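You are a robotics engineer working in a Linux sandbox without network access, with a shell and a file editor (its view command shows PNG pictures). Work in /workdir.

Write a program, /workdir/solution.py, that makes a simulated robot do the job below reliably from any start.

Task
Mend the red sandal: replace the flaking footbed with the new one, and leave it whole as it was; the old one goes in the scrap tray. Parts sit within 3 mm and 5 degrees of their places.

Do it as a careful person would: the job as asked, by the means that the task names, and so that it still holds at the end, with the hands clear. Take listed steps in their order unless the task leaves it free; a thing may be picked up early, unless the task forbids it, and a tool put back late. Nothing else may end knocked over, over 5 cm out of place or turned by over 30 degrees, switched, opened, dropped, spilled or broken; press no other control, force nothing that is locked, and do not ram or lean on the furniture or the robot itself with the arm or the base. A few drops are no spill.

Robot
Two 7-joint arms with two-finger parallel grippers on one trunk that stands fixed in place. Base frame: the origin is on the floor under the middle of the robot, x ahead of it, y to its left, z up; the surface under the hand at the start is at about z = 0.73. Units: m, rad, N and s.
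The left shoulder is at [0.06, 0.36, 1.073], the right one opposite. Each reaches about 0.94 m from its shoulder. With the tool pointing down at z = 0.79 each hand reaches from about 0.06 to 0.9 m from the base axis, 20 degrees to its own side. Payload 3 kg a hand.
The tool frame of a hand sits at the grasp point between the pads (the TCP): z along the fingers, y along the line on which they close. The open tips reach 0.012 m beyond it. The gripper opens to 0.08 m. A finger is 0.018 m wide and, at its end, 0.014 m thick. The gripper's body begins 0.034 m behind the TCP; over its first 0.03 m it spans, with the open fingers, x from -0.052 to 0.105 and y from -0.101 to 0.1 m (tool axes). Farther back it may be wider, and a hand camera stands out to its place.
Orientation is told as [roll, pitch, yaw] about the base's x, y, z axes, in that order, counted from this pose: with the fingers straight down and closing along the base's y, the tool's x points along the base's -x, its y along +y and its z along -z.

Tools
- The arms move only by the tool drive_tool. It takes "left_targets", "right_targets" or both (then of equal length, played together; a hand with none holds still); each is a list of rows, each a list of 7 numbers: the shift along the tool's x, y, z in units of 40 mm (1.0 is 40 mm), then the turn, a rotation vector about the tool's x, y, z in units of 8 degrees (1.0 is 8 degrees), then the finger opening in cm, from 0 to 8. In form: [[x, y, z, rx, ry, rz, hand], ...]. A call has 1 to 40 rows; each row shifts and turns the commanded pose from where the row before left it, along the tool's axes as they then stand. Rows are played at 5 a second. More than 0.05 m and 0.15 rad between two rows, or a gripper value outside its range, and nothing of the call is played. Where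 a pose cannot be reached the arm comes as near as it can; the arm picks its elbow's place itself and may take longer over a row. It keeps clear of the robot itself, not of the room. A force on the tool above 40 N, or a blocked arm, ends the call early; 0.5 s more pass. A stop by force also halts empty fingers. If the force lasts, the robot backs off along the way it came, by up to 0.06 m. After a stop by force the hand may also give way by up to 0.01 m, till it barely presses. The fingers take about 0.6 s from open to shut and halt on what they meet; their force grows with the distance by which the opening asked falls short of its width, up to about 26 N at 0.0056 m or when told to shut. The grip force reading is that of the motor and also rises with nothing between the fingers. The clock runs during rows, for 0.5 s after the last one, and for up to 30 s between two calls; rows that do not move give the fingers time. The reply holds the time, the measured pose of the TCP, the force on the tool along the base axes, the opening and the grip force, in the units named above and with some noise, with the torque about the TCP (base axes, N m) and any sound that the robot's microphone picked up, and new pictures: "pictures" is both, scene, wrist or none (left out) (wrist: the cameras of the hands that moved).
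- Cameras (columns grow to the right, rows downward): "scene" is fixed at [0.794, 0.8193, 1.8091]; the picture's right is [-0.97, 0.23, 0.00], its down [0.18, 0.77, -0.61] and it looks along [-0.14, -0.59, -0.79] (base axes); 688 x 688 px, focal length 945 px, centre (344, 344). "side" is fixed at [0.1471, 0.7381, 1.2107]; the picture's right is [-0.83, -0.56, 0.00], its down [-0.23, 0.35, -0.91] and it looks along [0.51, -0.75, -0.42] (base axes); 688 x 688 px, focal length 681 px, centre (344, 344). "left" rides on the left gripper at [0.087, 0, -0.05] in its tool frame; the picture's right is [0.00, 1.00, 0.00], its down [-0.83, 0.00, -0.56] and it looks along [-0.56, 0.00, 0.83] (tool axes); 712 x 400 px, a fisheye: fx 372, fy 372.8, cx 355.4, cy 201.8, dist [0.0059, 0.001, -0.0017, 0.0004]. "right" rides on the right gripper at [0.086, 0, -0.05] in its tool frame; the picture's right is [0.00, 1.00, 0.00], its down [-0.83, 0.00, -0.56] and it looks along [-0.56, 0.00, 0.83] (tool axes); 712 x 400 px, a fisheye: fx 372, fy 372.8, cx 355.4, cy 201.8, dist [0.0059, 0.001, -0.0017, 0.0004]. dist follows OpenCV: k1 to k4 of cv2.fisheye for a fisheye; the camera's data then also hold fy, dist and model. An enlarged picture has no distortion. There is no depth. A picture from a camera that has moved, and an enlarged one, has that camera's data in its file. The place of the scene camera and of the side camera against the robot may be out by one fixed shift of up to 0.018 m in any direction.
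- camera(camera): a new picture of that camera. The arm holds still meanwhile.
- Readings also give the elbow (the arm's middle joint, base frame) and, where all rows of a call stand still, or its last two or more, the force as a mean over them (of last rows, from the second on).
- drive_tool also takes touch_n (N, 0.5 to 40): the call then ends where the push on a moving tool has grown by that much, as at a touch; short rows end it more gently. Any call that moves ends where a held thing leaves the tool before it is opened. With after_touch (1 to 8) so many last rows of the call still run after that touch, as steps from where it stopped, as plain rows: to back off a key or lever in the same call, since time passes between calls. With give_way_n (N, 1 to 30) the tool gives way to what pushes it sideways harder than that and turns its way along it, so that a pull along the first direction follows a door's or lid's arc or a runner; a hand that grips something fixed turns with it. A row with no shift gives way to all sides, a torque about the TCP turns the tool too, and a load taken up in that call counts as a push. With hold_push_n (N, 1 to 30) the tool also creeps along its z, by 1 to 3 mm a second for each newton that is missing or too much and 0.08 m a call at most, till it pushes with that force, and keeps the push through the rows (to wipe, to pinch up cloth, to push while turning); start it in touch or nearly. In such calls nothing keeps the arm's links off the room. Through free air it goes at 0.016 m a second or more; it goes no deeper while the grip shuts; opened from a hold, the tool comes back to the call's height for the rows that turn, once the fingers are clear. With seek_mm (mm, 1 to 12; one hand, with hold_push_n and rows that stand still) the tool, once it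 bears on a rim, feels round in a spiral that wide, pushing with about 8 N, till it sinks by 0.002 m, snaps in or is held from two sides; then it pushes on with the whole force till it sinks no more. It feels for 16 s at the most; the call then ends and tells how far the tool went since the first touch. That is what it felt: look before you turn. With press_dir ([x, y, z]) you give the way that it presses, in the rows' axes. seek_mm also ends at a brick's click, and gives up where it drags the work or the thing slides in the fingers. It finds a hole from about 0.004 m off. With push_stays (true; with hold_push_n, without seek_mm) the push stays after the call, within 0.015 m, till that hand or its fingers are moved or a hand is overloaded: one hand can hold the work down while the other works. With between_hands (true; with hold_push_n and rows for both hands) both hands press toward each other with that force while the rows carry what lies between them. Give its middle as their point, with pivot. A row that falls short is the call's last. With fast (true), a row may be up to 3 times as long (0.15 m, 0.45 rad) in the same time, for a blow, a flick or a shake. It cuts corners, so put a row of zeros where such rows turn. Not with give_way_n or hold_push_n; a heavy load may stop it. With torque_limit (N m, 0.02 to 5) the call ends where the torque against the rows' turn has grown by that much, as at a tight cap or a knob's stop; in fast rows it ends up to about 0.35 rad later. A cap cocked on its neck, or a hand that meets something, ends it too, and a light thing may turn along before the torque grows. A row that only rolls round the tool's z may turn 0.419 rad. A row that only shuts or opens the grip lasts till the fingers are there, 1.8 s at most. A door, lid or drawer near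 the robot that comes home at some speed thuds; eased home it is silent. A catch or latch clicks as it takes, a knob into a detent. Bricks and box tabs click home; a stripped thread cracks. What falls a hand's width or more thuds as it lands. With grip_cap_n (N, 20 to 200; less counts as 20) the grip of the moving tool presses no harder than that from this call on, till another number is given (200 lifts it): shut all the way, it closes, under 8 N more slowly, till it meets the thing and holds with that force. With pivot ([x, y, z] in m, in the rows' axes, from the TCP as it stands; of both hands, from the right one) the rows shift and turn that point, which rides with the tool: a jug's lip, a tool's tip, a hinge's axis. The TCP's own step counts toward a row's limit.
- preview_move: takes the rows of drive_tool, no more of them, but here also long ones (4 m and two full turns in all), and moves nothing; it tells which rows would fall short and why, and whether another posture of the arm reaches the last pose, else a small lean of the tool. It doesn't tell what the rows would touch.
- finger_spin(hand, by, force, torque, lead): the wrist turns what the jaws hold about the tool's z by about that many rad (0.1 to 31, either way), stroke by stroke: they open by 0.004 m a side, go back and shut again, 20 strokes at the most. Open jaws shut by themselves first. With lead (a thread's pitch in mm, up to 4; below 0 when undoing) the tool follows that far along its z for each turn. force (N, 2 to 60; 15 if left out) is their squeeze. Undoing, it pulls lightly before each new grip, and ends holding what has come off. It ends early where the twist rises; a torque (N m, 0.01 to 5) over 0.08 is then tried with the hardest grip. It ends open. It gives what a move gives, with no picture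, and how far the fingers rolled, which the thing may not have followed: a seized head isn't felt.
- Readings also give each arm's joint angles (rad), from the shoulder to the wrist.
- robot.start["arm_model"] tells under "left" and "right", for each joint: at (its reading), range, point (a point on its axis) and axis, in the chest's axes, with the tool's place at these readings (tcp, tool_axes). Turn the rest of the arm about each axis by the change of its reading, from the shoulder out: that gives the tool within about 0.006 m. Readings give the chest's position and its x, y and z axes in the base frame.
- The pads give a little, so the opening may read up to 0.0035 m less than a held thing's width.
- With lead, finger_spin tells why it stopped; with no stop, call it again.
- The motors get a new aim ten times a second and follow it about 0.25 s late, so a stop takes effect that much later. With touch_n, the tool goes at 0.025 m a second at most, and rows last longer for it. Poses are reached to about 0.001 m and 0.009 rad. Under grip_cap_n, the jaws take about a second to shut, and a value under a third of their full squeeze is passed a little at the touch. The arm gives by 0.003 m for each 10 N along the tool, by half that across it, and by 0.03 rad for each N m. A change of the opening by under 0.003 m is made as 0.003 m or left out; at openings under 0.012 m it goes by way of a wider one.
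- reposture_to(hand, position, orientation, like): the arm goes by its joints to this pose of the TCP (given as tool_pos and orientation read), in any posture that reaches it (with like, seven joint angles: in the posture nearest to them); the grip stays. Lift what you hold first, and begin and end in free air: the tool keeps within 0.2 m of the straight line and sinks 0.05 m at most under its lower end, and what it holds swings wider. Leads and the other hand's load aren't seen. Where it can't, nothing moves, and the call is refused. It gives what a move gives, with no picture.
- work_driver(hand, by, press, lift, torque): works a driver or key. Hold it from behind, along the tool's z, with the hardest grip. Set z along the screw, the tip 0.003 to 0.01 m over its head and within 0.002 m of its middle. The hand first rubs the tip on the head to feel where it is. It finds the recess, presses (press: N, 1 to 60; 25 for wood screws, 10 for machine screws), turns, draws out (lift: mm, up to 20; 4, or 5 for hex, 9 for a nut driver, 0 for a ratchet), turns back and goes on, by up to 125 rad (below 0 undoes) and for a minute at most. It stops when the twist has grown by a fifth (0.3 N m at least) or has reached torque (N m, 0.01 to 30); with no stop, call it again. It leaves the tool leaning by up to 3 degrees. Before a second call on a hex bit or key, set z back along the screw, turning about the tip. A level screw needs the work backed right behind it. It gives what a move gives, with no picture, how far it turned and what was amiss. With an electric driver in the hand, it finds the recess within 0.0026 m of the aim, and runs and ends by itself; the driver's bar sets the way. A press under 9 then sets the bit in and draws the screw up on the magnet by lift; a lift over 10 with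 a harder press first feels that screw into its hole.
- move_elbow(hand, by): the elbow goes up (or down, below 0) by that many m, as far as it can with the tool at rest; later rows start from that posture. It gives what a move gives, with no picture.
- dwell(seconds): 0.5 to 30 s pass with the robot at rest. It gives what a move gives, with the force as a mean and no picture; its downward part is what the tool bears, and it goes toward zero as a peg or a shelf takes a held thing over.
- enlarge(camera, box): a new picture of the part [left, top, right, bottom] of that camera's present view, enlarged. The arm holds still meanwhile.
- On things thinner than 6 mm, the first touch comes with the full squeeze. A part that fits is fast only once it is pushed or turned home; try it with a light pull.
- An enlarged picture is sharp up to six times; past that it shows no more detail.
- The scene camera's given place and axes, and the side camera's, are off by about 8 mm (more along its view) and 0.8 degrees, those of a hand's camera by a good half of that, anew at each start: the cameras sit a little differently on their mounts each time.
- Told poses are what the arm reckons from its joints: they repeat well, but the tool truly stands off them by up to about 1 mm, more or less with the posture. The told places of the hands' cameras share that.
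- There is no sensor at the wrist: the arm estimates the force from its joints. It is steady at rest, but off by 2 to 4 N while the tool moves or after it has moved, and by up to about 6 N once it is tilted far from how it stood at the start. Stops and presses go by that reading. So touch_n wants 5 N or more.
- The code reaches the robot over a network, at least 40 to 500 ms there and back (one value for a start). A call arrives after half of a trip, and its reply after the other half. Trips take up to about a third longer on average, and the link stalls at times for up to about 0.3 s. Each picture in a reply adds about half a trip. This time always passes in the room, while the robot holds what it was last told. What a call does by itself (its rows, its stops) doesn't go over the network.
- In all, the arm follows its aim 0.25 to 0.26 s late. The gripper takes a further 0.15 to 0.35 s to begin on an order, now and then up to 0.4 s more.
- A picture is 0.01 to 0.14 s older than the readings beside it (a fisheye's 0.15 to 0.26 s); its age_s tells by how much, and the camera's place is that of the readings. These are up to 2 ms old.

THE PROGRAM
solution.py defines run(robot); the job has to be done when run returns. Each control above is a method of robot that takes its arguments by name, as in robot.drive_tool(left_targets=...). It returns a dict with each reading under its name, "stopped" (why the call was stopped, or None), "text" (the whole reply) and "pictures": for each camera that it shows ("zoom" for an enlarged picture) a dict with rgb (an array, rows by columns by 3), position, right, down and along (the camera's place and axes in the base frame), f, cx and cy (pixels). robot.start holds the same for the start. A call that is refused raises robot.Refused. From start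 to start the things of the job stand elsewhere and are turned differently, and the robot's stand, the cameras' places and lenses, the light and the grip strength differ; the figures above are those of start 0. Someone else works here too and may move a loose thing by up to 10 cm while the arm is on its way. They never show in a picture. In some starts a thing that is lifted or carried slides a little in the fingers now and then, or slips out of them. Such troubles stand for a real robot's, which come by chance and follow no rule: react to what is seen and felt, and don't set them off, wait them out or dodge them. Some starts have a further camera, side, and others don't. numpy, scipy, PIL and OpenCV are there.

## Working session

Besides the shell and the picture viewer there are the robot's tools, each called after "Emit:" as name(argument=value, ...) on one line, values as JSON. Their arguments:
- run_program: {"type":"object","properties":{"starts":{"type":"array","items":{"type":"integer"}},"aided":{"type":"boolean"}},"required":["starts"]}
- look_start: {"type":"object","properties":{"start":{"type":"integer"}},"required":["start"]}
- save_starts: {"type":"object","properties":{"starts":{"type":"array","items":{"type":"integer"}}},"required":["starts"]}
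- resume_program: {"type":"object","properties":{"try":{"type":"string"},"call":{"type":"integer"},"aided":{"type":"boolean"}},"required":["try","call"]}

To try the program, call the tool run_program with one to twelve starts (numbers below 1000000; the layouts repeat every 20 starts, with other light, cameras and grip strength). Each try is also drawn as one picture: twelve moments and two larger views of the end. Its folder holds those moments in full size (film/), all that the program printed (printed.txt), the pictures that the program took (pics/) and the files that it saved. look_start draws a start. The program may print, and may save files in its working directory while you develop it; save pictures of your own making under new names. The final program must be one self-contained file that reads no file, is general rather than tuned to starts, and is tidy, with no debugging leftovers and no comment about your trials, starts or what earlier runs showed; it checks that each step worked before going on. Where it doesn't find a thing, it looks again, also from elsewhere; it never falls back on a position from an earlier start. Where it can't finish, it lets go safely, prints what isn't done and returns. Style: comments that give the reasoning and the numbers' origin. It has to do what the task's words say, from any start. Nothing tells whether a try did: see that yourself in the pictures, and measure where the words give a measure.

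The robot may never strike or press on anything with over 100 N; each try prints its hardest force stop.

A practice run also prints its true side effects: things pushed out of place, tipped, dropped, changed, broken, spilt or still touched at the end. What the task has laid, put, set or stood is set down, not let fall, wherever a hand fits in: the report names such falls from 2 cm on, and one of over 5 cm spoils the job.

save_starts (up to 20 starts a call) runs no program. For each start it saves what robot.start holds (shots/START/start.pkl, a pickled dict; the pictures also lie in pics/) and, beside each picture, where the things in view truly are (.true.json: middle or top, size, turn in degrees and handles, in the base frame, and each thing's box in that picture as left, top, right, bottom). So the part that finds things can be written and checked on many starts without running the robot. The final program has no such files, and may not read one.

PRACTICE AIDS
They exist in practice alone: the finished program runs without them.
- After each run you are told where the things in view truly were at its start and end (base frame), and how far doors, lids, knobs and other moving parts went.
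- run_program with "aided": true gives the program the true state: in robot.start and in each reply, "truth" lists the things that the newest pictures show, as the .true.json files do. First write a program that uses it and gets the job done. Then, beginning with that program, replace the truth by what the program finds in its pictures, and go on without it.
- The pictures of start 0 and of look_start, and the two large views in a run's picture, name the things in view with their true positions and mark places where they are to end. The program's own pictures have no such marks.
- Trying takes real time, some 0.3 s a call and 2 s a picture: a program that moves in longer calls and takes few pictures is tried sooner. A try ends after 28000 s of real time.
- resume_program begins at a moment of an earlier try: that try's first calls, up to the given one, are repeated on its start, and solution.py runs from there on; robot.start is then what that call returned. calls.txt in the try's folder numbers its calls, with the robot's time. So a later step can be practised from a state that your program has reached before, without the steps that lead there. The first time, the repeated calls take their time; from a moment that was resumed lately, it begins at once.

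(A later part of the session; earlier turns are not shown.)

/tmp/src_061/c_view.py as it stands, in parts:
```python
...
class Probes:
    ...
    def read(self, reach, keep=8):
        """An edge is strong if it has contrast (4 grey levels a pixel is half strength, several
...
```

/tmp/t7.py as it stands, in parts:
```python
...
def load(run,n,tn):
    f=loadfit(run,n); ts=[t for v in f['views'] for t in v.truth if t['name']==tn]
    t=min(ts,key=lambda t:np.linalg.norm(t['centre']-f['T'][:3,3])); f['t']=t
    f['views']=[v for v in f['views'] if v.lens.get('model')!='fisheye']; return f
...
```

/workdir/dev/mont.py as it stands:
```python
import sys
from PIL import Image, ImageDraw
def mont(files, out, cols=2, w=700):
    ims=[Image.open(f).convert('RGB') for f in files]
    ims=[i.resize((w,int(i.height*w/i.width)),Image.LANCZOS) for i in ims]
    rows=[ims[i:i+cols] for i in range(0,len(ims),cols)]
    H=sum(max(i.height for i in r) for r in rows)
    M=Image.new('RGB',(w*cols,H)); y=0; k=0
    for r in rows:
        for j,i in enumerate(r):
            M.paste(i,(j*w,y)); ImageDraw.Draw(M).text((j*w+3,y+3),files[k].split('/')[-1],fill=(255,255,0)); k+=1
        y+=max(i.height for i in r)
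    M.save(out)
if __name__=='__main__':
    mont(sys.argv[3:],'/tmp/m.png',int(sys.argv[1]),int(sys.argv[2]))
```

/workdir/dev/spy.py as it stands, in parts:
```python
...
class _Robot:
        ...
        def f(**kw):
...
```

Emit:
run_program(starts=[333,3,2,5,0,1,7,10], aided=true)

```text
start 333: the program ran to its end; ended at 987 s after 638 calls; force stops 0; side effects: none; picture: runs/063_start333/film.png
truly, at the start (base frame, m): red sandal sole middle [0.667, 0.031, 0.747], turned -61.0 degrees; new footbed middle [0.722, 0.29, 0.748], turned 0.0 degrees; heel pad middle [0.623, 0.109, 0.757], turned -61.0 degrees; toe strap middle [0.693, -0.017, 0.775], turned -61.0 degrees; ankle strap middle [0.629, 0.099, 0.786], turned -61.0 degrees; brass cap middle [0.642, -0.046, 0.763], turned -61.0 degrees; brass cap middle [0.744, 0.011, 0.763], turned -61.0 degrees; brass cap middle [0.594, 0.059, 0.763], turned -61.0 degrees; brass cap middle [0.68, 0.107, 0.763], turned -61.0 degrees; flaking footbed middle [0.666, 0.031, 0.751], turned -61.0 degrees; scrap tray top [0.644, -0.256, 0.734], turned -99.0 degrees; scrap tray middle [0.644, -0.256, 0.745], turned -99.0 degrees
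truly, at the end (base frame, m): red sandal sole middle [0.665, 0.03, 0.747], turned -59.0 degrees; new footbed middle [0.664, 0.031, 0.751], turned -60.0 degrees; heel pad middle [0.618, 0.108, 0.757], turned -55.0 degrees; toe strap middle [0.693, -0.017, 0.775], turned -60.0 degrees; ankle strap middle [0.624, 0.097, 0.786], turned -59.0 degrees; brass cap middle [0.643, -0.046, 0.763], turned -85.0 degrees; brass cap middle [0.743, 0.013, 0.763], turned -62.0 degrees; brass cap middle [0.592, 0.057, 0.763], turned -66.0 degrees; brass cap middle [0.677, 0.107, 0.763], turned -59.0 degrees; flaking footbed middle [0.643, -0.255, 0.736], turned -9.0 degrees; scrap tray top [0.644, -0.256, 0.734], turned -99.0 degrees; scrap tray middle [0.644, -0.256, 0.745], turned -99.0 degrees
Setback: the right front cap holds fast.
Setback: the fingers missed the right rear cap.
Done.

start 3: the program ran to its end; ended at 1233 s after 544 calls; force stops 0; side effects: none; picture: runs/063_start3/film.png
truly, at the start (base frame, m): red sandal sole middle [0.671, 0.091, 0.747], turned -90.0 degrees; new footbed middle [0.672, 0.34, 0.748], turned 0.0 degrees; heel pad middle [0.671, 0.182, 0.757], turned -90.0 degrees; toe strap middle [0.671, 0.037, 0.775], turned -90.0 degrees; ankle strap middle [0.671, 0.169, 0.786], turned -90.0 degrees; brass cap middle [0.613, 0.036, 0.763], turned -90.0 degrees; brass cap middle [0.729, 0.037, 0.763], turned -90.0 degrees; brass cap middle [0.622, 0.151, 0.763], turned -90.0 degrees; brass cap middle [0.72, 0.152, 0.763], turned -90.0 degrees; flaking footbed middle [0.671, 0.092, 0.751], turned -90.0 degrees; scrap tray top [0.665, -0.249, 0.734], turned -79.0 degrees; scrap tray middle [0.665, -0.249, 0.745],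 turned -79.0 degrees
truly, at the end (base frame, m): red sandal sole middle [0.499, 0.002, 0.747], turned -1.0 degrees; new footbed middle [0.499, 0.001, 0.751], turned -1.0 degrees; heel pad middle [0.408, 0.004, 0.757], turned -3.0 degrees; toe strap middle [0.365, 0.07, 0.747], turned -10.0 degrees; ankle strap middle [0.341, -0.104, 0.762], turned -1.0 degrees; brass cap middle [0.596, -0.09, 0.736], turned 67.0 degrees; brass cap middle [0.52, 0.105, 0.736], turned -1.0 degrees; brass cap middle [0.476, -0.091, 0.736], turned -1.0 degrees; brass cap middle [0.445, 0.105, 0.736], turned -1.0 degrees; flaking footbed middle [0.664, -0.249, 0.736], turned 11.0 degrees; scrap tray top [0.665, -0.249, 0.734], turned -79.0 degrees; scrap tray middle [0.665, -0.249, 0.745], turned -79.0 degrees
Setback: induced slip.
Setback: induced slip.
Setback: the toe strap is not to be found.
Setback: the toe strap is not to be found.
Setback: the toe strap is not to be found.
Setback: the toe strap is not to be found.
Setback: the toe strap is not to be found.
Not done: put on the toe strap, put on the ankle strap, put on the right rear cap, put on the left rear cap, put on the right front cap, put on the left front cap, put back the sandal

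start 2: the program crashed; ended at 691 s after 363 calls; force stops 0; side effects: none; picture: runs/063_start2/film.png
truly, at the start (base frame, m): red sandal sole middle [0.614, 0.106, 0.747], turned -121.0 degrees; new footbed middle [0.672, 0.34, 0.748], turned 0.0 degrees; heel pad middle [0.661, 0.184, 0.757], turned -121.0 degrees; toe strap middle [0.586, 0.059, 0.775], turned -121.0 degrees; ankle strap middle [0.654, 0.173, 0.786], turned -121.0 degrees; brass cap middle [0.536, 0.089, 0.763], turned -121.0 degrees; brass cap middle [0.636, 0.029, 0.763], turned -121.0 degrees; brass cap middle [0.603, 0.183, 0.763], turned -121.0 degrees; brass cap middle [0.687, 0.133, 0.763], turned -121.0 degrees; flaking footbed middle [0.614, 0.106, 0.751], turned -121.0 degrees; scrap tray top [0.581, -0.23, 0.734], turned -78.0 degrees; scrap tray middle [0.581, -0.23, 0.745], turned -78.0 degrees; leaflet middle [0.909, 0.026, 0.863], turned -94.0 degrees
truly, at the end (base frame, m): red sandal sole middle [0.499, 0.003, 0.747], turned -2.0 degrees; new footbed middle [0.623, 0.275, 0.735], turned 4.0 degrees; heel pad middle [0.312, 0.0, 0.737], turned -13.0 degrees; toe strap middle [0.357, 0.121, 0.751], turned -2.0 degrees; ankle strap middle [0.341, -0.105, 0.762], turned -1.0 degrees; brass cap middle [0.61, -0.075, 0.736], turned 89.0 degrees; brass cap middle [0.52, 0.106, 0.736], turned -2.0 degrees; brass cap middle [0.477, -0.09, 0.736], turned 89.0 degrees; brass cap middle [0.445, 0.106, 0.736], turned -2.0 degrees; flaking footbed middle [0.58, -0.23, 0.736], turned 12.0 degrees; scrap tray top [0.581, -0.23, 0.734], turned -78.0 degrees; scrap tray middle [0.581, -0.23, 0.745], turned -78.0 degrees; leaflet middle [0.909, 0.026,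 0.863], turned -94.0 degrees
en runpy>", line 88, in _run_code
  File "solution.py", line 1952, in run
    r = _Robot(robot); _run(r)
                       ~~~~^^^
  File "solution.py", line 1855, in run
    Job(robot).mend()
    ~~~~~~~~~~~~~~~^^
  File "solution.py", line 1848, in mend
    while steps and self.insist(*steps[0][1:]):
                    ~~~~~~~~~~~^^^^^^^^^^^^^^^
  File "solution.py", line 1989, in _in
    return _ins(self, action, thing)
  File "solution.py", line 1823, in insist
    self.recover(thing, latest)
    ~~~~~~~~~~~~^^^^^^^^^^^^^^^
  File "solution.py", line 1926, in g
    try: r = f(self, *a, **kw)
             ~^^^^^^^^^^^^^^^^
  File "solution.py", line 1810, in recover
    self.make_way(thing)
    ~~~~~~~~~~~~~^^^^^^^
  File "solution.py", line 1926, in g
    try: r = f(self, *a, **kw)
             ~^^^^^^^^^^^^^^^^
  File "solution.py", line 1782, in make_way
    if part is not sandal and part not in self.scene.seated and not self.regrip(part):
                                                                    ~~~~~~~~~~~^^^^^^
  File "solution.py", line 2016, in _r
    if sp is None: return _reg(self, part)
                          ~~~~^^^^^^^^^^^^
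  File "solution.py", line 1926, in g
    try: r = f(self, *a, **kw)
             ~^^^^^^^^^^^^^^^^
  File "solution.py", line 1770, in regrip
    hand, target = self.pick(part, [raised(place, lift) @ tipped for place in places],
                   ~~~~~~~~~^^^^^^^^^^^^^^^^^^^^^^^^^^^^^^^^^^^^^^^^^^^^^^^^^^^^^^^^^^
                             ways if fall or part.round else part.grips + part.spares)
                             ^^^^^^^^^^^^^^^^^^^^^^^^^^^^^^^^^^^^^^^^^^^^^^^^^^^^^^^^^
  File "solution.py", line 1440, in pick
    hand, grip, target = self.choose(part, targets, grips or part.grips, hands, avoid)
                         ~~~~~~~~~~~^^^^^^^^^^^^^^^^^^^^^^^^^^^^^^^^^^^^^^^^^^^^^^^^^^
  File "solution.py", line 1962, in _ch
    if _sys._getframe(2).f_code.co_name == 'regrip': _log('  regrip by', r[0].name, np.round(r[0].angles(part.pose @ r[1]) / DEG), '->', np.round(r[0].angles(r[2] @ r[1]) / DEG), np.round(r[2][:3, 3], 3))
                                                                                                         ~~~~~~~~~~^~~~~~
ValueError: matmul: Input operand 1 does not have enough dimensions (has 0, gufunc core with signature (n?,k),(k,m?)->(n?,m?) requires 1)

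start 5: the program ran to its end; ended at 1228 s after 619 calls; force stops 0; side effects: none; picture: runs/063_start5/film.png
truly, at the start (base frame, m): red sandal sole middle [0.688, -0.039, 0.747], turned -55.0 degrees; new footbed middle [0.822, 0.29, 0.748], turned 0.0 degrees; heel pad middle [0.636, 0.035, 0.757], turned -55.0 degrees; toe strap middle [0.719, -0.084, 0.775], turned -55.0 degrees; ankle strap middle [0.643, 0.025, 0.786], turned -55.0 degrees; brass cap middle [0.671, -0.117, 0.763], turned -55.0 degrees; brass cap middle [0.767, -0.051, 0.763], turned -55.0 degrees; brass cap middle [0.613, -0.017, 0.763], turned -55.0 degrees; brass cap middle [0.694, 0.039, 0.763], turned -55.0 degrees; flaking footbed middle [0.688, -0.039, 0.751], turned -55.0 degrees; scrap tray top [0.813, -0.316, 0.734], turned -97.0 degrees; scrap tray middle [0.813, -0.316, 0.745], turned -97.0 degrees
truly, at the end (base frame, m): red sandal sole middle [0.59, 0.0, 0.747], turned 0.0 degrees; new footbed middle [0.59, 0.0, 0.751], turned 0.0 degrees; heel pad middle [0.5, 0.0, 0.757], turned -3.0 degrees; toe strap middle [0.602, -0.082, 0.752], turned -141.0 degrees; ankle strap middle [0.476, 0.15, 0.762], turned 0.0 degrees; brass cap middle [0.629, -0.106, 0.736], turned -5.0 degrees; brass cap middle [0.67, 0.105, 0.736], turned 0.0 degrees; brass cap middle [0.565, -0.091, 0.736], turned 0.0 degrees; brass cap middle [0.565, 0.091, 0.736], turned 0.0 degrees; flaking footbed middle [0.811, -0.315, 0.736], turned -7.0 degrees; scrap tray top [0.813, -0.316, 0.734], turned -97.0 degrees; scrap tray middle [0.813, -0.316, 0.745], turned -97.0 degrees
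Setback: induced slip.
Setback: induced slip.
Setback: the fingers missed the heel pad.
Setback: induced slip.
Setback: the toe strap is not to be found.
Setback: the toe strap is not to be found.
Setback: the toe strap is not to be found.
Setback: the toe strap is not to be found.
Setback: the toe strap is not to be found.
Not done: put on the toe strap, put on the ankle strap, put on the right rear cap, put on the left rear cap, put on the right front cap, put on the left front cap, put back the sandal

start 0: the program ran to its end; ended at 1229 s after 648 calls; force stops 0; side effects: none; picture: runs/063_start0/film.png
truly, at the start (base frame, m): red sandal sole middle [0.611, 0.072, 0.747], turned -92.0 degrees; new footbed middle [0.622, 0.34, 0.748], turned 0.0 degrees; heel pad middle [0.613, 0.162, 0.757], turned -92.0 degrees; toe strap middle [0.609, 0.017, 0.775], turned -92.0 degrees; ankle strap middle [0.613, 0.15, 0.786], turned -92.0 degrees; brass cap middle [0.551, 0.019, 0.763], turned -92.0 degrees; brass cap middle [0.667, 0.015, 0.763], turned -92.0 degrees; brass cap middle [0.563, 0.133, 0.763], turned -92.0 degrees; brass cap middle [0.661, 0.13, 0.763], turned -92.0 degrees; flaking footbed middle [0.611, 0.072, 0.751], turned -92.0 degrees; scrap tray top [0.584, -0.197, 0.734], turned -95.0 degrees; scrap tray middle [0.584, -0.197, 0.745], turned -95.0 degrees
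truly, at the end (base frame, m): red sandal sole middle [0.608, 0.073, 0.747], turned -90.0 degrees; new footbed middle [0.608, 0.073, 0.751], turned -90.0 degrees; heel pad middle [0.607, 0.163, 0.757], turned -83.0 degrees; toe strap middle [0.608, 0.018, 0.775], turned -91.0 degrees; ankle strap middle [0.607, 0.151, 0.786], turned -89.0 degrees; brass cap middle [0.55, 0.018, 0.763], turned -90.0 degrees; brass cap middle [0.666, 0.018, 0.763], turned -91.0 degrees; brass cap middle [0.559, 0.133, 0.763], turned -90.0 degrees; brass cap middle [0.657, 0.133, 0.763], turned -90.0 degrees; flaking footbed middle [0.584, -0.197, 0.736], turned -5.0 degrees; scrap tray top [0.584, -0.197, 0.734], turned -95.0 degrees; scrap tray middle [0.584, -0.197, 0.745], turned -95.0 degrees; leaflet middle [0.879, 0.112, 0.863], turned -88.0 degrees
Setback: induced slip.
Setback: induced slip.
Setback: induced slip.
Done.

start 1: the program ran to its end; ended at 982 s after 480 calls; force stops 0; side effects: none; picture: runs/063_start1/film.png
truly, at the start (base frame, m): red sandal sole middle [0.614, -0.073, 0.747], turned -103.0 degrees; new footbed middle [0.672, 0.19, 0.748], turned 0.0 degrees; heel pad middle [0.634, 0.015, 0.757], turned -103.0 degrees; toe strap middle [0.602, -0.126, 0.775], turned -103.0 degrees; ankle strap middle [0.631, 0.003, 0.786], turned -103.0 degrees; brass cap middle [0.545, -0.113, 0.763], turned -103.0 degrees; brass cap middle [0.658, -0.139, 0.763], turned -103.0 degrees; brass cap middle [0.58, -0.003, 0.763], turned -103.0 degrees; brass cap middle [0.675, -0.025, 0.763], turned -103.0 degrees; flaking footbed middle [0.614, -0.073, 0.751], turned -103.0 degrees; scrap tray top [0.641, -0.385, 0.734], turned -103.0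 degrees; scrap tray middle [0.641, -0.385, 0.745], turned -103.0 degrees
truly, at the end (base frame, m): red sandal sole middle [0.501, -0.003, 0.747], turned -3.0 degrees; new footbed middle [0.672, 0.19, 0.748], turned 0.0 degrees; heel pad middle [0.416, -0.105, 0.737], turned -4.0 degrees; toe strap middle [0.34, -0.09, 0.751], turned -1.0 degrees; ankle strap middle [0.325, 0.09, 0.762], turned -2.0 degrees; brass cap middle [0.58, -0.104, 0.736], turned -1.0 degrees; brass cap middle [0.535, 0.105, 0.736], turned -2.0 degrees; brass cap middle [0.476, -0.09, 0.736], turned -1.0 degrees; brass cap middle [0.445, 0.106, 0.736], turned -2.0 degrees; flaking footbed middle [0.642, -0.384, 0.736], turned -13.0 degrees; scrap tray top [0.641, -0.385, 0.734], turned -103.0 degrees; scrap tray middle [0.641, -0.385, 0.745], turned -103.0 degrees
Setback: induced slip.
Setback: the old footbed is not where it was.
Setback: the old footbed is not to be found.
Setback: the fingers missed the old footbed.
Setback: the old footbed is not to be found.
Setback: the old footbed is not to be found.
Not done: throw out the old footbed, put on the new footbed, put on the heel pad, put on the toe strap, put on the ankle strap, put on the right rear cap, put on the left rear cap, put on the right front cap, put on the left front cap, put back the sandal

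start 7: the program crashed; ended at 576 s after 360 calls; force stops 0; side effects: none; picture: runs/063_start7/film.png
truly, at the start (base frame, m): red sandal sole middle [0.545, -0.096, 0.747], turned -127.0 degrees; new footbed middle [0.622, 0.19, 0.748], turned 0.0 degrees; heel pad middle [0.599, -0.024, 0.757], turned -127.0 degrees; toe strap middle [0.511, -0.14, 0.775], turned -127.0 degrees; ankle strap middle [0.592, -0.034, 0.786], turned -127.0 degrees; brass cap middle [0.465, -0.105, 0.763], turned -127.0 degrees; brass cap middle [0.558, -0.175, 0.763], turned -127.0 degrees; brass cap middle [0.542, -0.019, 0.763], turned -127.0 degrees; brass cap middle [0.62, -0.078, 0.763], turned -127.0 degrees; flaking footbed middle [0.545, -0.096, 0.751], turned -127.0 degrees; scrap tray top [0.564, -0.371, 0.734], turned -86.0 degrees; scrap tray middle [0.564, -0.371, 0.745], turned -86.0 degrees
truly, at the end (base frame, m): red sandal sole middle [0.501, 0.001, 0.747], turned -1.0 degrees; new footbed middle [0.549, 0.144, 0.744], turned -2.0 degrees; heel pad middle [0.368, -0.075, 0.737], turned -5.0 degrees; toe strap middle [0.385, 0.166, 0.751], turned -1.0 degrees; ankle strap middle [0.311, 0.046, 0.762], turned -2.0 degrees; brass cap middle [0.595, -0.088, 0.736], turned -1.0 degrees; brass cap middle [0.519, 0.105, 0.736], turned 0.0 degrees; brass cap middle [0.474, -0.089, 0.736], turned -1.0 degrees; brass cap middle [0.445, 0.105, 0.736], turned -1.0 degrees; flaking footbed middle [0.562, -0.37, 0.736], turned 4.0 degrees; scrap tray top [0.564, -0.371, 0.734], turned -86.0 degrees; scrap tray middle [0.564, -0.371, 0.745], turned -86.0 degrees; leaflet middle [0.891, -0.076, 0.863], turned -90.0 degrees
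en runpy>", line 88, in _run_code
  File "solution.py", line 1952, in run
    r = _Robot(robot); _run(r)
                       ~~~~^^^
  File "solution.py", line 1855, in run
    Job(robot).mend()
    ~~~~~~~~~~~~~~~^^
  File "solution.py", line 1848, in mend
    while steps and self.insist(*steps[0][1:]):
                    ~~~~~~~~~~~^^^^^^^^^^^^^^^
  File "solution.py", line 1989, in _in
    return _ins(self, action, thing)
  File "solution.py", line 1823, in insist
    self.recover(thing, latest)
    ~~~~~~~~~~~~^^^^^^^^^^^^^^^
  File "solution.py", line 1926, in g
    try: r = f(self, *a, **kw)
             ~^^^^^^^^^^^^^^^^
  File "solution.py", line 1810, in recover
    self.make_way(thing)
    ~~~~~~~~~~~~~^^^^^^^
  File "solution.py", line 1926, in g
    try: r = f(self, *a, **kw)
             ~^^^^^^^^^^^^^^^^
  File "solution.py", line 1782, in make_way
    if part is not sandal and part not in self.scene.seated and not self.regrip(part):
                                                                    ~~~~~~~~~~~^^^^^^
  File "solution.py", line 2016, in _r
    if sp is None: return _reg(self, part)
                          ~~~~^^^^^^^^^^^^
  File "solution.py", line 1926, in g
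    try: r = f(self, *a, **kw)
             ~^^^^^^^^^^^^^^^^
  File "solution.py", line 1770, in regrip
    hand, target = self.pick(part, [raised(place, lift) @ tipped for place in places],
                   ~~~~~~~~~^^^^^^^^^^^^^^^^^^^^^^^^^^^^^^^^^^^^^^^^^^^^^^^^^^^^^^^^^^
                             ways if fall or part.round else part.grips + part.spares)
                             ^^^^^^^^^^^^^^^^^^^^^^^^^^^^^^^^^^^^^^^^^^^^^^^^^^^^^^^^^
  File "solution.py", line 1440, in pick
    hand, grip, target = self.choose(part, targets, grips or part.grips, hands, avoid)
                         ~~~~~~~~~~~^^^^^^^^^^^^^^^^^^^^^^^^^^^^^^^^^^^^^^^^^^^^^^^^^^
  File "solution.py", line 1962, in _ch
    if _sys._getframe(2).f_code.co_name == 'regrip': _log('  regrip by', r[0].name, np.round(r[0].angles(part.pose @ r[1]) / DEG), '->', np.round(r[0].angles(r[2] @ r[1]) / DEG), np.round(r[2][:3, 3], 3))
                                                                                                         ~~~~~~~~~~^~~~~~
ValueError: matmul: Input operand 1 does not have enough dimensions (has 0, gufunc core with signature (n?,k),(k,m?)->(n?,m?) requires 1)

start 10: the program ran to its end; ended at 1028 s after 440 calls; force stops 1, the hardest at 40 N; side effects: none; picture: runs/063_start10/film.png
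truly, at the start (base frame, m): red sandal sole middle [0.505, 0.047, 0.747], turned -112.0 degrees; new footbed middle [0.622, 0.34, 0.748], turned 0.0 degrees; heel pad middle [0.539, 0.13, 0.757], turned -112.0 degrees; toe strap middle [0.485, -0.004, 0.775], turned -112.0 degrees; ankle strap middle [0.534, 0.119, 0.786], turned -112.0 degrees; brass cap middle [0.431, 0.018, 0.763], turned -112.0 degrees; brass cap middle [0.539, -0.026, 0.763], turned -112.0 degrees; brass cap middle [0.482, 0.121, 0.763], turned -112.0 degrees; brass cap middle [0.573, 0.084, 0.763], turned -112.0 degrees; flaking footbed middle [0.505, 0.047, 0.751], turned -112.0 degrees; scrap tray top [0.618, -0.223, 0.734], turned -95.0 degrees; scrap tray middle [0.618, -0.223, 0.745], turned -95.0 degrees; leaflet middle [0.878, 0.132, 0.863], turned -90.0 degrees
truly, at the end (base frame, m): red sandal sole middle [0.499, 0.012, 0.747], turned -2.0 degrees; new footbed middle [0.622, 0.34, 0.748], turned 0.0 degrees; heel pad middle [0.408, 0.016, 0.757], turned -8.0 degrees; toe strap middle [0.516, -0.005, 0.768], turned -15.0 degrees; ankle strap middle [0.309, 0.061, 0.762], turned -3.0 degrees; brass cap middle [0.61, -0.06, 0.736], turned 88.0 degrees; brass cap middle [0.549, 0.12, 0.736], turned -3.0 degrees; brass cap middle [0.4, -0.075, 0.736], turned -2.0 degrees; brass cap middle [0.474, 0.105, 0.736], turned -2.0 degrees; flaking footbed middle [0.498, 0.013, 0.751], turned -2.0 degrees; scrap tray top [0.618, -0.223, 0.734], turned -95.0 degrees; scrap tray middle [0.618, -0.223, 0.745], turned -95.0 degrees; leaflet middle [0.878, 0.132, 0.863], turned -90.0 degrees
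Setback: induced slip.
Setback: induced slip.
Setback: the toe strap is not to be found.
Setback: the toe strap is not to be found.
Setback: the toe strap is not to be found.
Setback: the toe strap is not to be found.
Setback: the toe strap is not to be found.
Not done: take off the toe strap, take off the heel pad, throw out the old footbed, put on the new footbed, put on the heel pad, put on the toe strap, put on the ankle strap, put on the right rear cap, put on the left rear cap, put on the right front cap, put on the left front cap, put back the sandal
```

```bash
cd /workdir && sed -i 's/part.pose @ r\[1\])/part.pose @ r[1].pose)/; s/r\[2\] @ r\[1\])/r[2] @ r[1].pose)/' dev/spy.py && for k in 3 2 5 0 1 7 10; do echo "== $k"; grep -E "FAULT|   now|SPARE|FOUND|regrip by|!! (set_aside|scrap|put_on|regrip|find)" runs/063_start$k/spy.txt | grep -v "induced slip" | cut -c1-150 | uniq -f 2 | head -16; done; python3 dev/mont.py 3 1500 $(for k in 3 5 10; do ls runs/063_start$k/pics/*_{left,right}.png 2>/dev/null | sort -t/ -k4 | tail -18 | sed -n '1p;2p;3p'; done)
```

```text
== 3
[254 464s] FAULT ('scrap', 'old', 'drop', 0.55, 1) [ 0.59  -0.138  0.782]
[258 468s]    now [([0.589, -0.136, 0.752], 6.0, 18)]
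[279 505s]   FOUND the old footbed [ 0.589 -0.137  0.75 ] err [0.1 0.1 0. ] yaw 6/6 tilt 18/18
[356 647s] FAULT ('put_on', 'toe', 'fly', 0.5, 1) [0.447 0.045 0.772]
[360 653s]    now [([0.365, 0.07, 0.747], -10.0, 83)]
[396 765s]   !! find the toe strap is not to be found
== 2
[236 445s] FAULT ('set_aside', 'pad', 'fly', 0.4, 1) [0.376 0.003 0.762]
[240 451s]    now [([0.409, 0.005, 0.757], -13.0, 0)]
[266 492s]   FOUND the heel pad [0.409 0.005 0.75 ] err [ 0.1 -0.4  0.7] yaw -2/-13 tilt 0/0
[318 596s]   !! put_on the left hand was stopped (stopped in row 7 (left hand): the held thing left the tool; the commanded pose is now the measured o
[341 637s]   FOUND the new footbed [0.623 0.274 0.731] err [ 0.4 -1.5 -1.8] yaw 4/4 tilt 1/2
[341 637s]   !! put_on no grip on the new footbed serves
[362 685s]   FOUND the new footbed [0.623 0.273 0.731] err [ 0.3 -1.6 -1.8] yaw 4/4 tilt 1/2
== 5
[205 311s] FAULT ('set_aside', 'ankle', 'fly', 0.3, 1) [0.503 0.037 0.774]
[209 316s]    now [([0.513, 0.0, 0.786], 0.0, 0)]
[234 364s]   FOUND the ankle strap [ 0.513 -0.     0.755] err [-0.  -0.1  1. ] yaw 0/0 tilt 0/0
[314 501s] FAULT ('put_on', 'new', 'drop', 0.2, 2) [0.591 0.088 0.804]
[318 504s]    now [([0.587, 0.088, 0.755], 5.0, 19)]
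[341 538s]   FOUND the new footbed [0.587 0.087 0.753] err [0.2 0.1 0.5] yaw 5/5 tilt 19/19
[371 589s]   !! put_on the fingers missed the heel pad
[397 624s]   FOUND the heel pad [ 0.535 -0.215  0.731] err [ 0.7 -0.2  1.1] yaw -4/-8 tilt 0/0
[427 683s] FAULT ('put_on', 'toe', 'fly', 0.65, 1) [ 0.587 -0.05   0.772]
[431 688s]    now [([0.602, -0.082, 0.752], -141.0, 172)]
[469 786s]   !! find the toe strap is not to be found
== 0
[258 475s] FAULT ('scrap', 'old', 'fly', 0.3, 1, range(6, 30)) [ 0.528 -0.043  0.776]
[262 481s]    now [([0.51, 0.002, 0.763], 0.0, 9)]
[285 522s]   FOUND the old footbed [0.51  0.002 0.761] err [0.1 0.6 0.5] yaw -0/0 tilt 9/9
[288 533s]   SPARE 12
[318 593s]   FOUND the old footbed [ 0.584 -0.197  0.735] err [-0.1  0.1  1. ] yaw -4/-5 tilt 0/0
[331 626s] FAULT ('put_on', 'new', 'drop', 0.55, 1, range(0, 6)) [0.554 0.232 0.78 ]
[335 631s]    now [([0.56, 0.231, 0.732], -2.0, 0)]
[355 668s]   FOUND the new footbed [0.56  0.232 0.73 ] err [0.4 0.8 1. ] yaw -2/-2 tilt 0/0
[356 668s]   SPARE 2
[387 736s]   FOUND the new footbed [0.622 0.341 0.747] err [0.2 1.  1.1] yaw 0/0 tilt 0/0
[455 865s] FAULT ('put_on', 'ankle', 'fly', 0.85, 1) [0.422 0.034 0.772]
[459 871s]    now [([0.388, 0.015, 0.776], -10.0, 28)]
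[481 937s]   FOUND the ankle strap [0.398 0.026 0.748] err [-0.2  0.2  0.6] yaw -3/-10 tilt 28/28
== 1
[251 413s] FAULT ('scrap', 'old', 'fly', 0.45, 1, range(0, 6)) [ 0.573 -0.193  0.777]
[255 419s]    now [([0.563, -0.166, 0.732], -6.0, 0)]
[275 450s]   FOUND the old footbed [ 0.563 -0.166  0.731] err [ 0.5 -0.2  1.2] yaw -6/-6 tilt 0/0
[276 450s]   SPARE 2
[312 517s]   FOUND the old footbed [0.504 0.006 0.747] err [-137.5  389.1   13.1] yaw -4/-13 tilt 16/0
[316 529s]   !! scrap the old footbed is not where it was
[355 630s]   !! find the old footbed is not to be found
[392 739s]   FOUND the old footbed [0.502 0.001 0.745] err [-139.7  384.6   11.5] yaw -2/-13 tilt 0/0
[398 759s]   !! scrap the fingers missed the old footbed
[437 864s]   !! find the old footbed is not to be found
== 7
[223 351s] FAULT ('set_aside', 'toe', 'fly', 0.2, 1) [0.527 0.027 0.774]
[227 356s]    now [([0.555, 0.0, 0.775], -1.0, 0)]
[252 394s]   FOUND the toe strap [0.556 0.    0.753] err [ 1.   0.3 -1.1] yaw -2/-1 tilt 0/0
[314 496s] FAULT ('put_on', 'new', 'drop', 0.6, 1) [0.549 0.143 0.781]
[318 499s]    now [([0.549, 0.144, 0.744], -2.0, 10)]
[341 533s]   FOUND the new footbed [0.549 0.144 0.743] err [ 0.2 -0.6  1. ] yaw -2/-2 tilt 11/10
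[341 533s]   !! put_on no grip on the new footbed serves
[359 570s]   FOUND the new footbed [0.55  0.144 0.742] err [ 0.6 -0.5  0.6] yaw -2/-2 tilt 10/10
== 10
[206 349s] FAULT ('set_aside', 'ankle', 'fly', 0.5, 1) [0.378 0.016 0.774]
[210 355s]    now [([0.421, 0.015, 0.786], -2.0, 0)]
[229 402s]   FOUND the ankle strap [0.421 0.016 0.755] err [0.1 1.  0.7] yaw -2/-2 tilt 0/0
[254 465s] FAULT ('set_aside', 'toe', 'fly', 0.4, 1) [ 0.483 -0.033  0.774]
[258 470s]    now [([0.516, -0.005, 0.768], -15.0, 66)]
[294 576s]   !! find the toe strap is not to be found
```

```bash
cd /workdir && sed -n '/SPARE/,/!! scrap the old footbed is not where/p' runs/063_start1/spy.txt | cut -c1-175 | awk '!/fit .* detect/ || $8>0.3 || $7>0.3' | head -50; python3 - <<'EOF'
import pickle,re,numpy as np
from PIL import Image
log=open('/workdir/runs/063_start1/spy.txt').read(); log=log[log.index('SPARE'):]
n=int(re.search(r'fit (\d+) detect',log).group(1)); f=pickle.load(open(f'/workdir/runs/063_start1/fit{n}.pkl','rb'))
ims=[pickle.load(open(f'/workdir/runs/063_start1/view{v[0]}.pkl','rb'))['lens']['rgb'] for v in f['views']]
print(n,len(ims)); Image.fromarray(np.hstack(ims[:3])).save('/tmp/m.png')
EOF
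```

```text
[276 450s]   SPARE 2
[278 461s]   fit 81 track flaking footbed sup 0.73 moved [-0.3  0.1  0.2] [0.  0.1 0. ] err [ 0.2 -0.2  1.4] yaw -6/-6 tilt 0/0
[280 467s]   creep right  at [ 0.475 -0.156  0.744] [-0.  0. -6.] off [0.5 0.4 0.1] F 2.1
[281 468s]   shut right gap 68.4 gf 26.9
[284 474s]   fit 82 see_hold flaking footbed sup 0.44 moved [-0.4  0.7  0.5] [ 0.   0.4 -0.1] err [0.  0.4 0.9] yaw -13/-13 tilt 0/0
[284 474s]   fit 83 see_hold flaking footbed sup 0.44 moved [-0.3  0.6  0.6] [ 0.   0.5 -0.1] err [-0.1  0.4  0.8] yaw -13/-13 tilt 0/0
[285 477s]   creep right  at [ 0.556 -0.365  0.758] [  0.  -0. -13.] off [0.1 0.5 0.6] F -0.3
[288 480s] find ['the old footbed'] real 855
[291 483s]     reposture right -0.04 [0.2341, -0.3658, 1.3489] 
[298 491s]     reposture right 0.047 [0.2202, -0.371, 1.3579] 
[300 493s]   fit 84 detect flaking footbed sup 0.50 moved [ 0.2  0.8 -8.8] [-0.1 -0.   0. ] err [ 0.7 -0.1  1.3] yaw -13/-13 tilt 0/0
[300 493s]   fit 85 detect flaking footbed sup 0.50 moved [ 0.2  0.8 -8.8] [-0.3 -0.   0. ] err [ 0.7 -0.   1.3] yaw -13/-13 tilt 0/0
[300 493s]   fit 86 detect flaking footbed sup 0.43 moved [  5.3 -13.1  -0.1] [-0.   0.1 -3.3] err [-134.4  370.9   16.3] yaw -5/-13 tilt 0/0
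[300 493s]   fit 87 detect flaking footbed sup 0.48 moved [ 1.7 -1.5 -7.5] [6.1 0.4 0.5] err [-138.1  382.2    8.9] yaw -1/-13 tilt 6/0
[300 493s]   fit 88 detect flaking footbed sup 0.50 moved [7.7 0.9 3. ] [-0.1 -0.  -2.7] err [ 0.7 -0.1  1.3] yaw -13/-13 tilt 0/0
[300 493s]   fit 89 detect flaking footbed sup 0.50 moved [7.7 0.9 3. ] [-0.3 -0.  -2.7] err [ 0.7 -0.   1.3] yaw -13/-13 tilt 0/0
[300 493s]   fit 90 detect flaking footbed sup 0.11 moved [-21.7  -3.5   4.3] [0.  0.  9.6] err [-73.7  10.5   2.7] yaw 170/-13 tilt 0/0
[300 493s]   fit 91 detect flaking footbed sup 0.14 moved [-10.1   2.3   8.8] [5.3 0.9 5.4] err [-62.   16.    7.1] yaw 165/-13 tilt 5/0
[300 493s]   fit 92 detect flaking footbed sup 0.12 moved [-4.6  8.   3.1] [-0.  -0.  -2.2] err [-26.6  22.    1.4] yaw -42/-13 tilt 0/0
[300 493s]   fit 93 detect flaking footbed sup 0.12 moved [-3.5 -3.5 -2.5] [ 4.3 -0.4  7.5] err [-25.5  10.3  -4.1] yaw -33/-13 tilt 4/0
[300 493s]   fit 94 detect flaking footbed sup 0.50 moved [  7.7   0.9 -18. ] [-0.1 -0.  -2.7] err [ 0.7 -0.1  1.4] yaw -13/-13 tilt 0/0
[300 493s]   fit 95 detect flaking footbed sup 0.50 moved [  7.7   0.9 -18. ] [-0.3 -0.  -2.7] err [ 0.7 -0.   1.3] yaw -13/-13 tilt 0/0
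[300 493s]   fit 96 detect flaking footbed sup 0.10 moved [-0.3 -3.6 -5.1] [ 0. -0.  6.] err [-22.3  10.4  14.3] yaw -34/-13 tilt 0/0
[300 493s]   fit 97 detect flaking footbed sup 0.11 moved [-3.9  5.1 -9.3] [-4.6  0.3 -1.8] err [-25.9  19.3  10. ] yaw -42/-13 tilt 5/0
[300 493s]   fit 98 detect flaking footbed sup 0.09 moved [14.7 -2.6  6.1] [0.  0.  1.9] err [-22.3  11.4  25.4] yaw 162/-13 tilt 0/0
[300 493s]   fit 99 detect flaking footbed sup 0.10 moved [14.9  1.3 -3.6] [-5.2 -8.7  4.4] err [-22.4  15.5  15.7] yaw 164/-13 tilt 10/0
[300 493s]   DETECT the old footbed sup 0.50 [ 0.643 -0.384  0.735] err [ 0.7 -0.1  1.3] yaw -13/-13 tilt 0/0
[303 506s]     reposture right -0.01 [0.2339, -0.3689, 1.3488] 
[310 514s]     reposture right 0.023 [0.2279, -0.3672, 1.353] 
[312 517s]   fit 100 detect flaking footbed sup 0.49 moved [-0.3 -0.2  0.1] [ 0. -0.  0.] err [ 0.4 -0.3  1.4] yaw -13/-13 tilt 0/0
[312 517s]   fit 101 detect flaking footbed sup 0.49 moved [-0.3 -0.2  0.1] [ 0. -0.  0.] err [ 0.4 -0.3  1.4] yaw -13/-13 tilt 0/0
[312 517s]   fit 102 detect flaking footbed sup 0.41 moved [ -2.7 -15.   -6. ] [ 0.   0.  -3.1] err [-142.5  369.    10.4] yaw -5/-13 tilt 0/0
[312 517s]   fit 103 detect flaking footbed sup 0.60 moved [ 2.   5.8 -3.2] [14.1  7.7 -1.2] err [-137.5  389.1   13.1] yaw -4/-13 tilt 16/0
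[312 517s]   fit 104 detect flaking footbed sup 0.49 moved [7.4 0.7 3.1] [-0.  -0.  -2.6] err [ 0.4 -0.3  1.4] yaw -13/-13 tilt 0/0
[312 517s]   fit 105 detect flaking footbed sup 0.49 moved [7.4 0.7 3.1] [-0.1 -0.1 -2.6] err [ 0.4 -0.3  1.4] yaw -13/-13 tilt 0/0
[312 517s]   fit 106 detect flaking footbed sup 0.10 moved [-12.9   1.4   3.4] [0.1 0.1 4.3] err [-19.9  15.4   1.7] yaw -36/-13 tilt 0/0
[312 517s]   fit 107 detect flaking footbed sup 0.12 moved [-9.6 -4.5  5.6] [4.  1.9 9.9] err [-16.5   9.4   4. ] yaw -30/-13 tilt 4/0
[312 517s]   fit 108 detect flaking footbed sup 0.12 moved [ 10.3 -10.    3. ] [0.  0.  3.3] err [-11.7 -11.    1.4] yaw 163/-13 tilt 0/0
[312 517s]   fit 109 detect flaking footbed sup 0.14 moved [17.3 -0.4  1. ] [ 0.3 -4.8  8.5] err [-4.9 -1.4 -0.7] yaw 169/-13 tilt 5/0
[312 517s]   fit 110 detect flaking footbed sup 0.49 moved [  7.4   0.7 -17.9] [-0.  -0.  -2.6] err [ 0.4 -0.3  1.5] yaw -13/-13 tilt 0/0
[312 517s]   fit 111 detect flaking footbed sup 0.49 moved [  7.4   0.7 -17.9] [-0.1 -0.1 -2.6] err [ 0.4 -0.3  1.4] yaw -13/-13 tilt 0/0
[312 517s]   fit 112 detect flaking footbed sup 0.09 moved [ 4.6 -0.5 -3.2] [-0.1 -0.   0.1] err [-17.4  -1.5  16.2] yaw 110/-13 tilt 0/0
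[312 517s]   fit 113 detect flaking footbed sup 0.11 moved [  3.1   1.7 -10.7] [-1.1  5.3  1.2] err [-18.7   0.8   8.7] yaw 111/-13 tilt 5/0
[312 517s]   fit 114 detect flaking footbed sup 0.07 moved [ 3.1 -0.8 -2.5] [-0. -0.  6.] err [11.1 -1.8 16.8] yaw -64/-13 tilt 0/0
[312 517s]   fit 115 detect flaking footbed sup 0.08 moved [ 2.6 -0.3 -5.1] [-4.4  1.4  6.1] err [10.7 -1.1 14.2] yaw -64/-13 tilt 5/0
[312 517s]   DETECT the old footbed sup 0.60 [0.504 0.006 0.747] err [-137.5  389.1   13.1] yaw -4/-13 tilt 16/0
[312 517s]   fit 116 track red sandal sole sup 0.62 moved [ 0.7 -2.3  0.5] [-0.  -0.1  0.2] err [ 0.9 -2.4  1.4] yaw -2/-2 tilt 0/0
[312 517s]   FOUND the old footbed [0.504 0.006 0.747] err [-137.5  389.1   13.1] yaw -4/-13 tilt 16/0
[312 517s] scrap ['the old footbed'] real 902
[315 527s]     reposture right 0.01 [0.224, -0.2401, 1.3289] 
84 3
```

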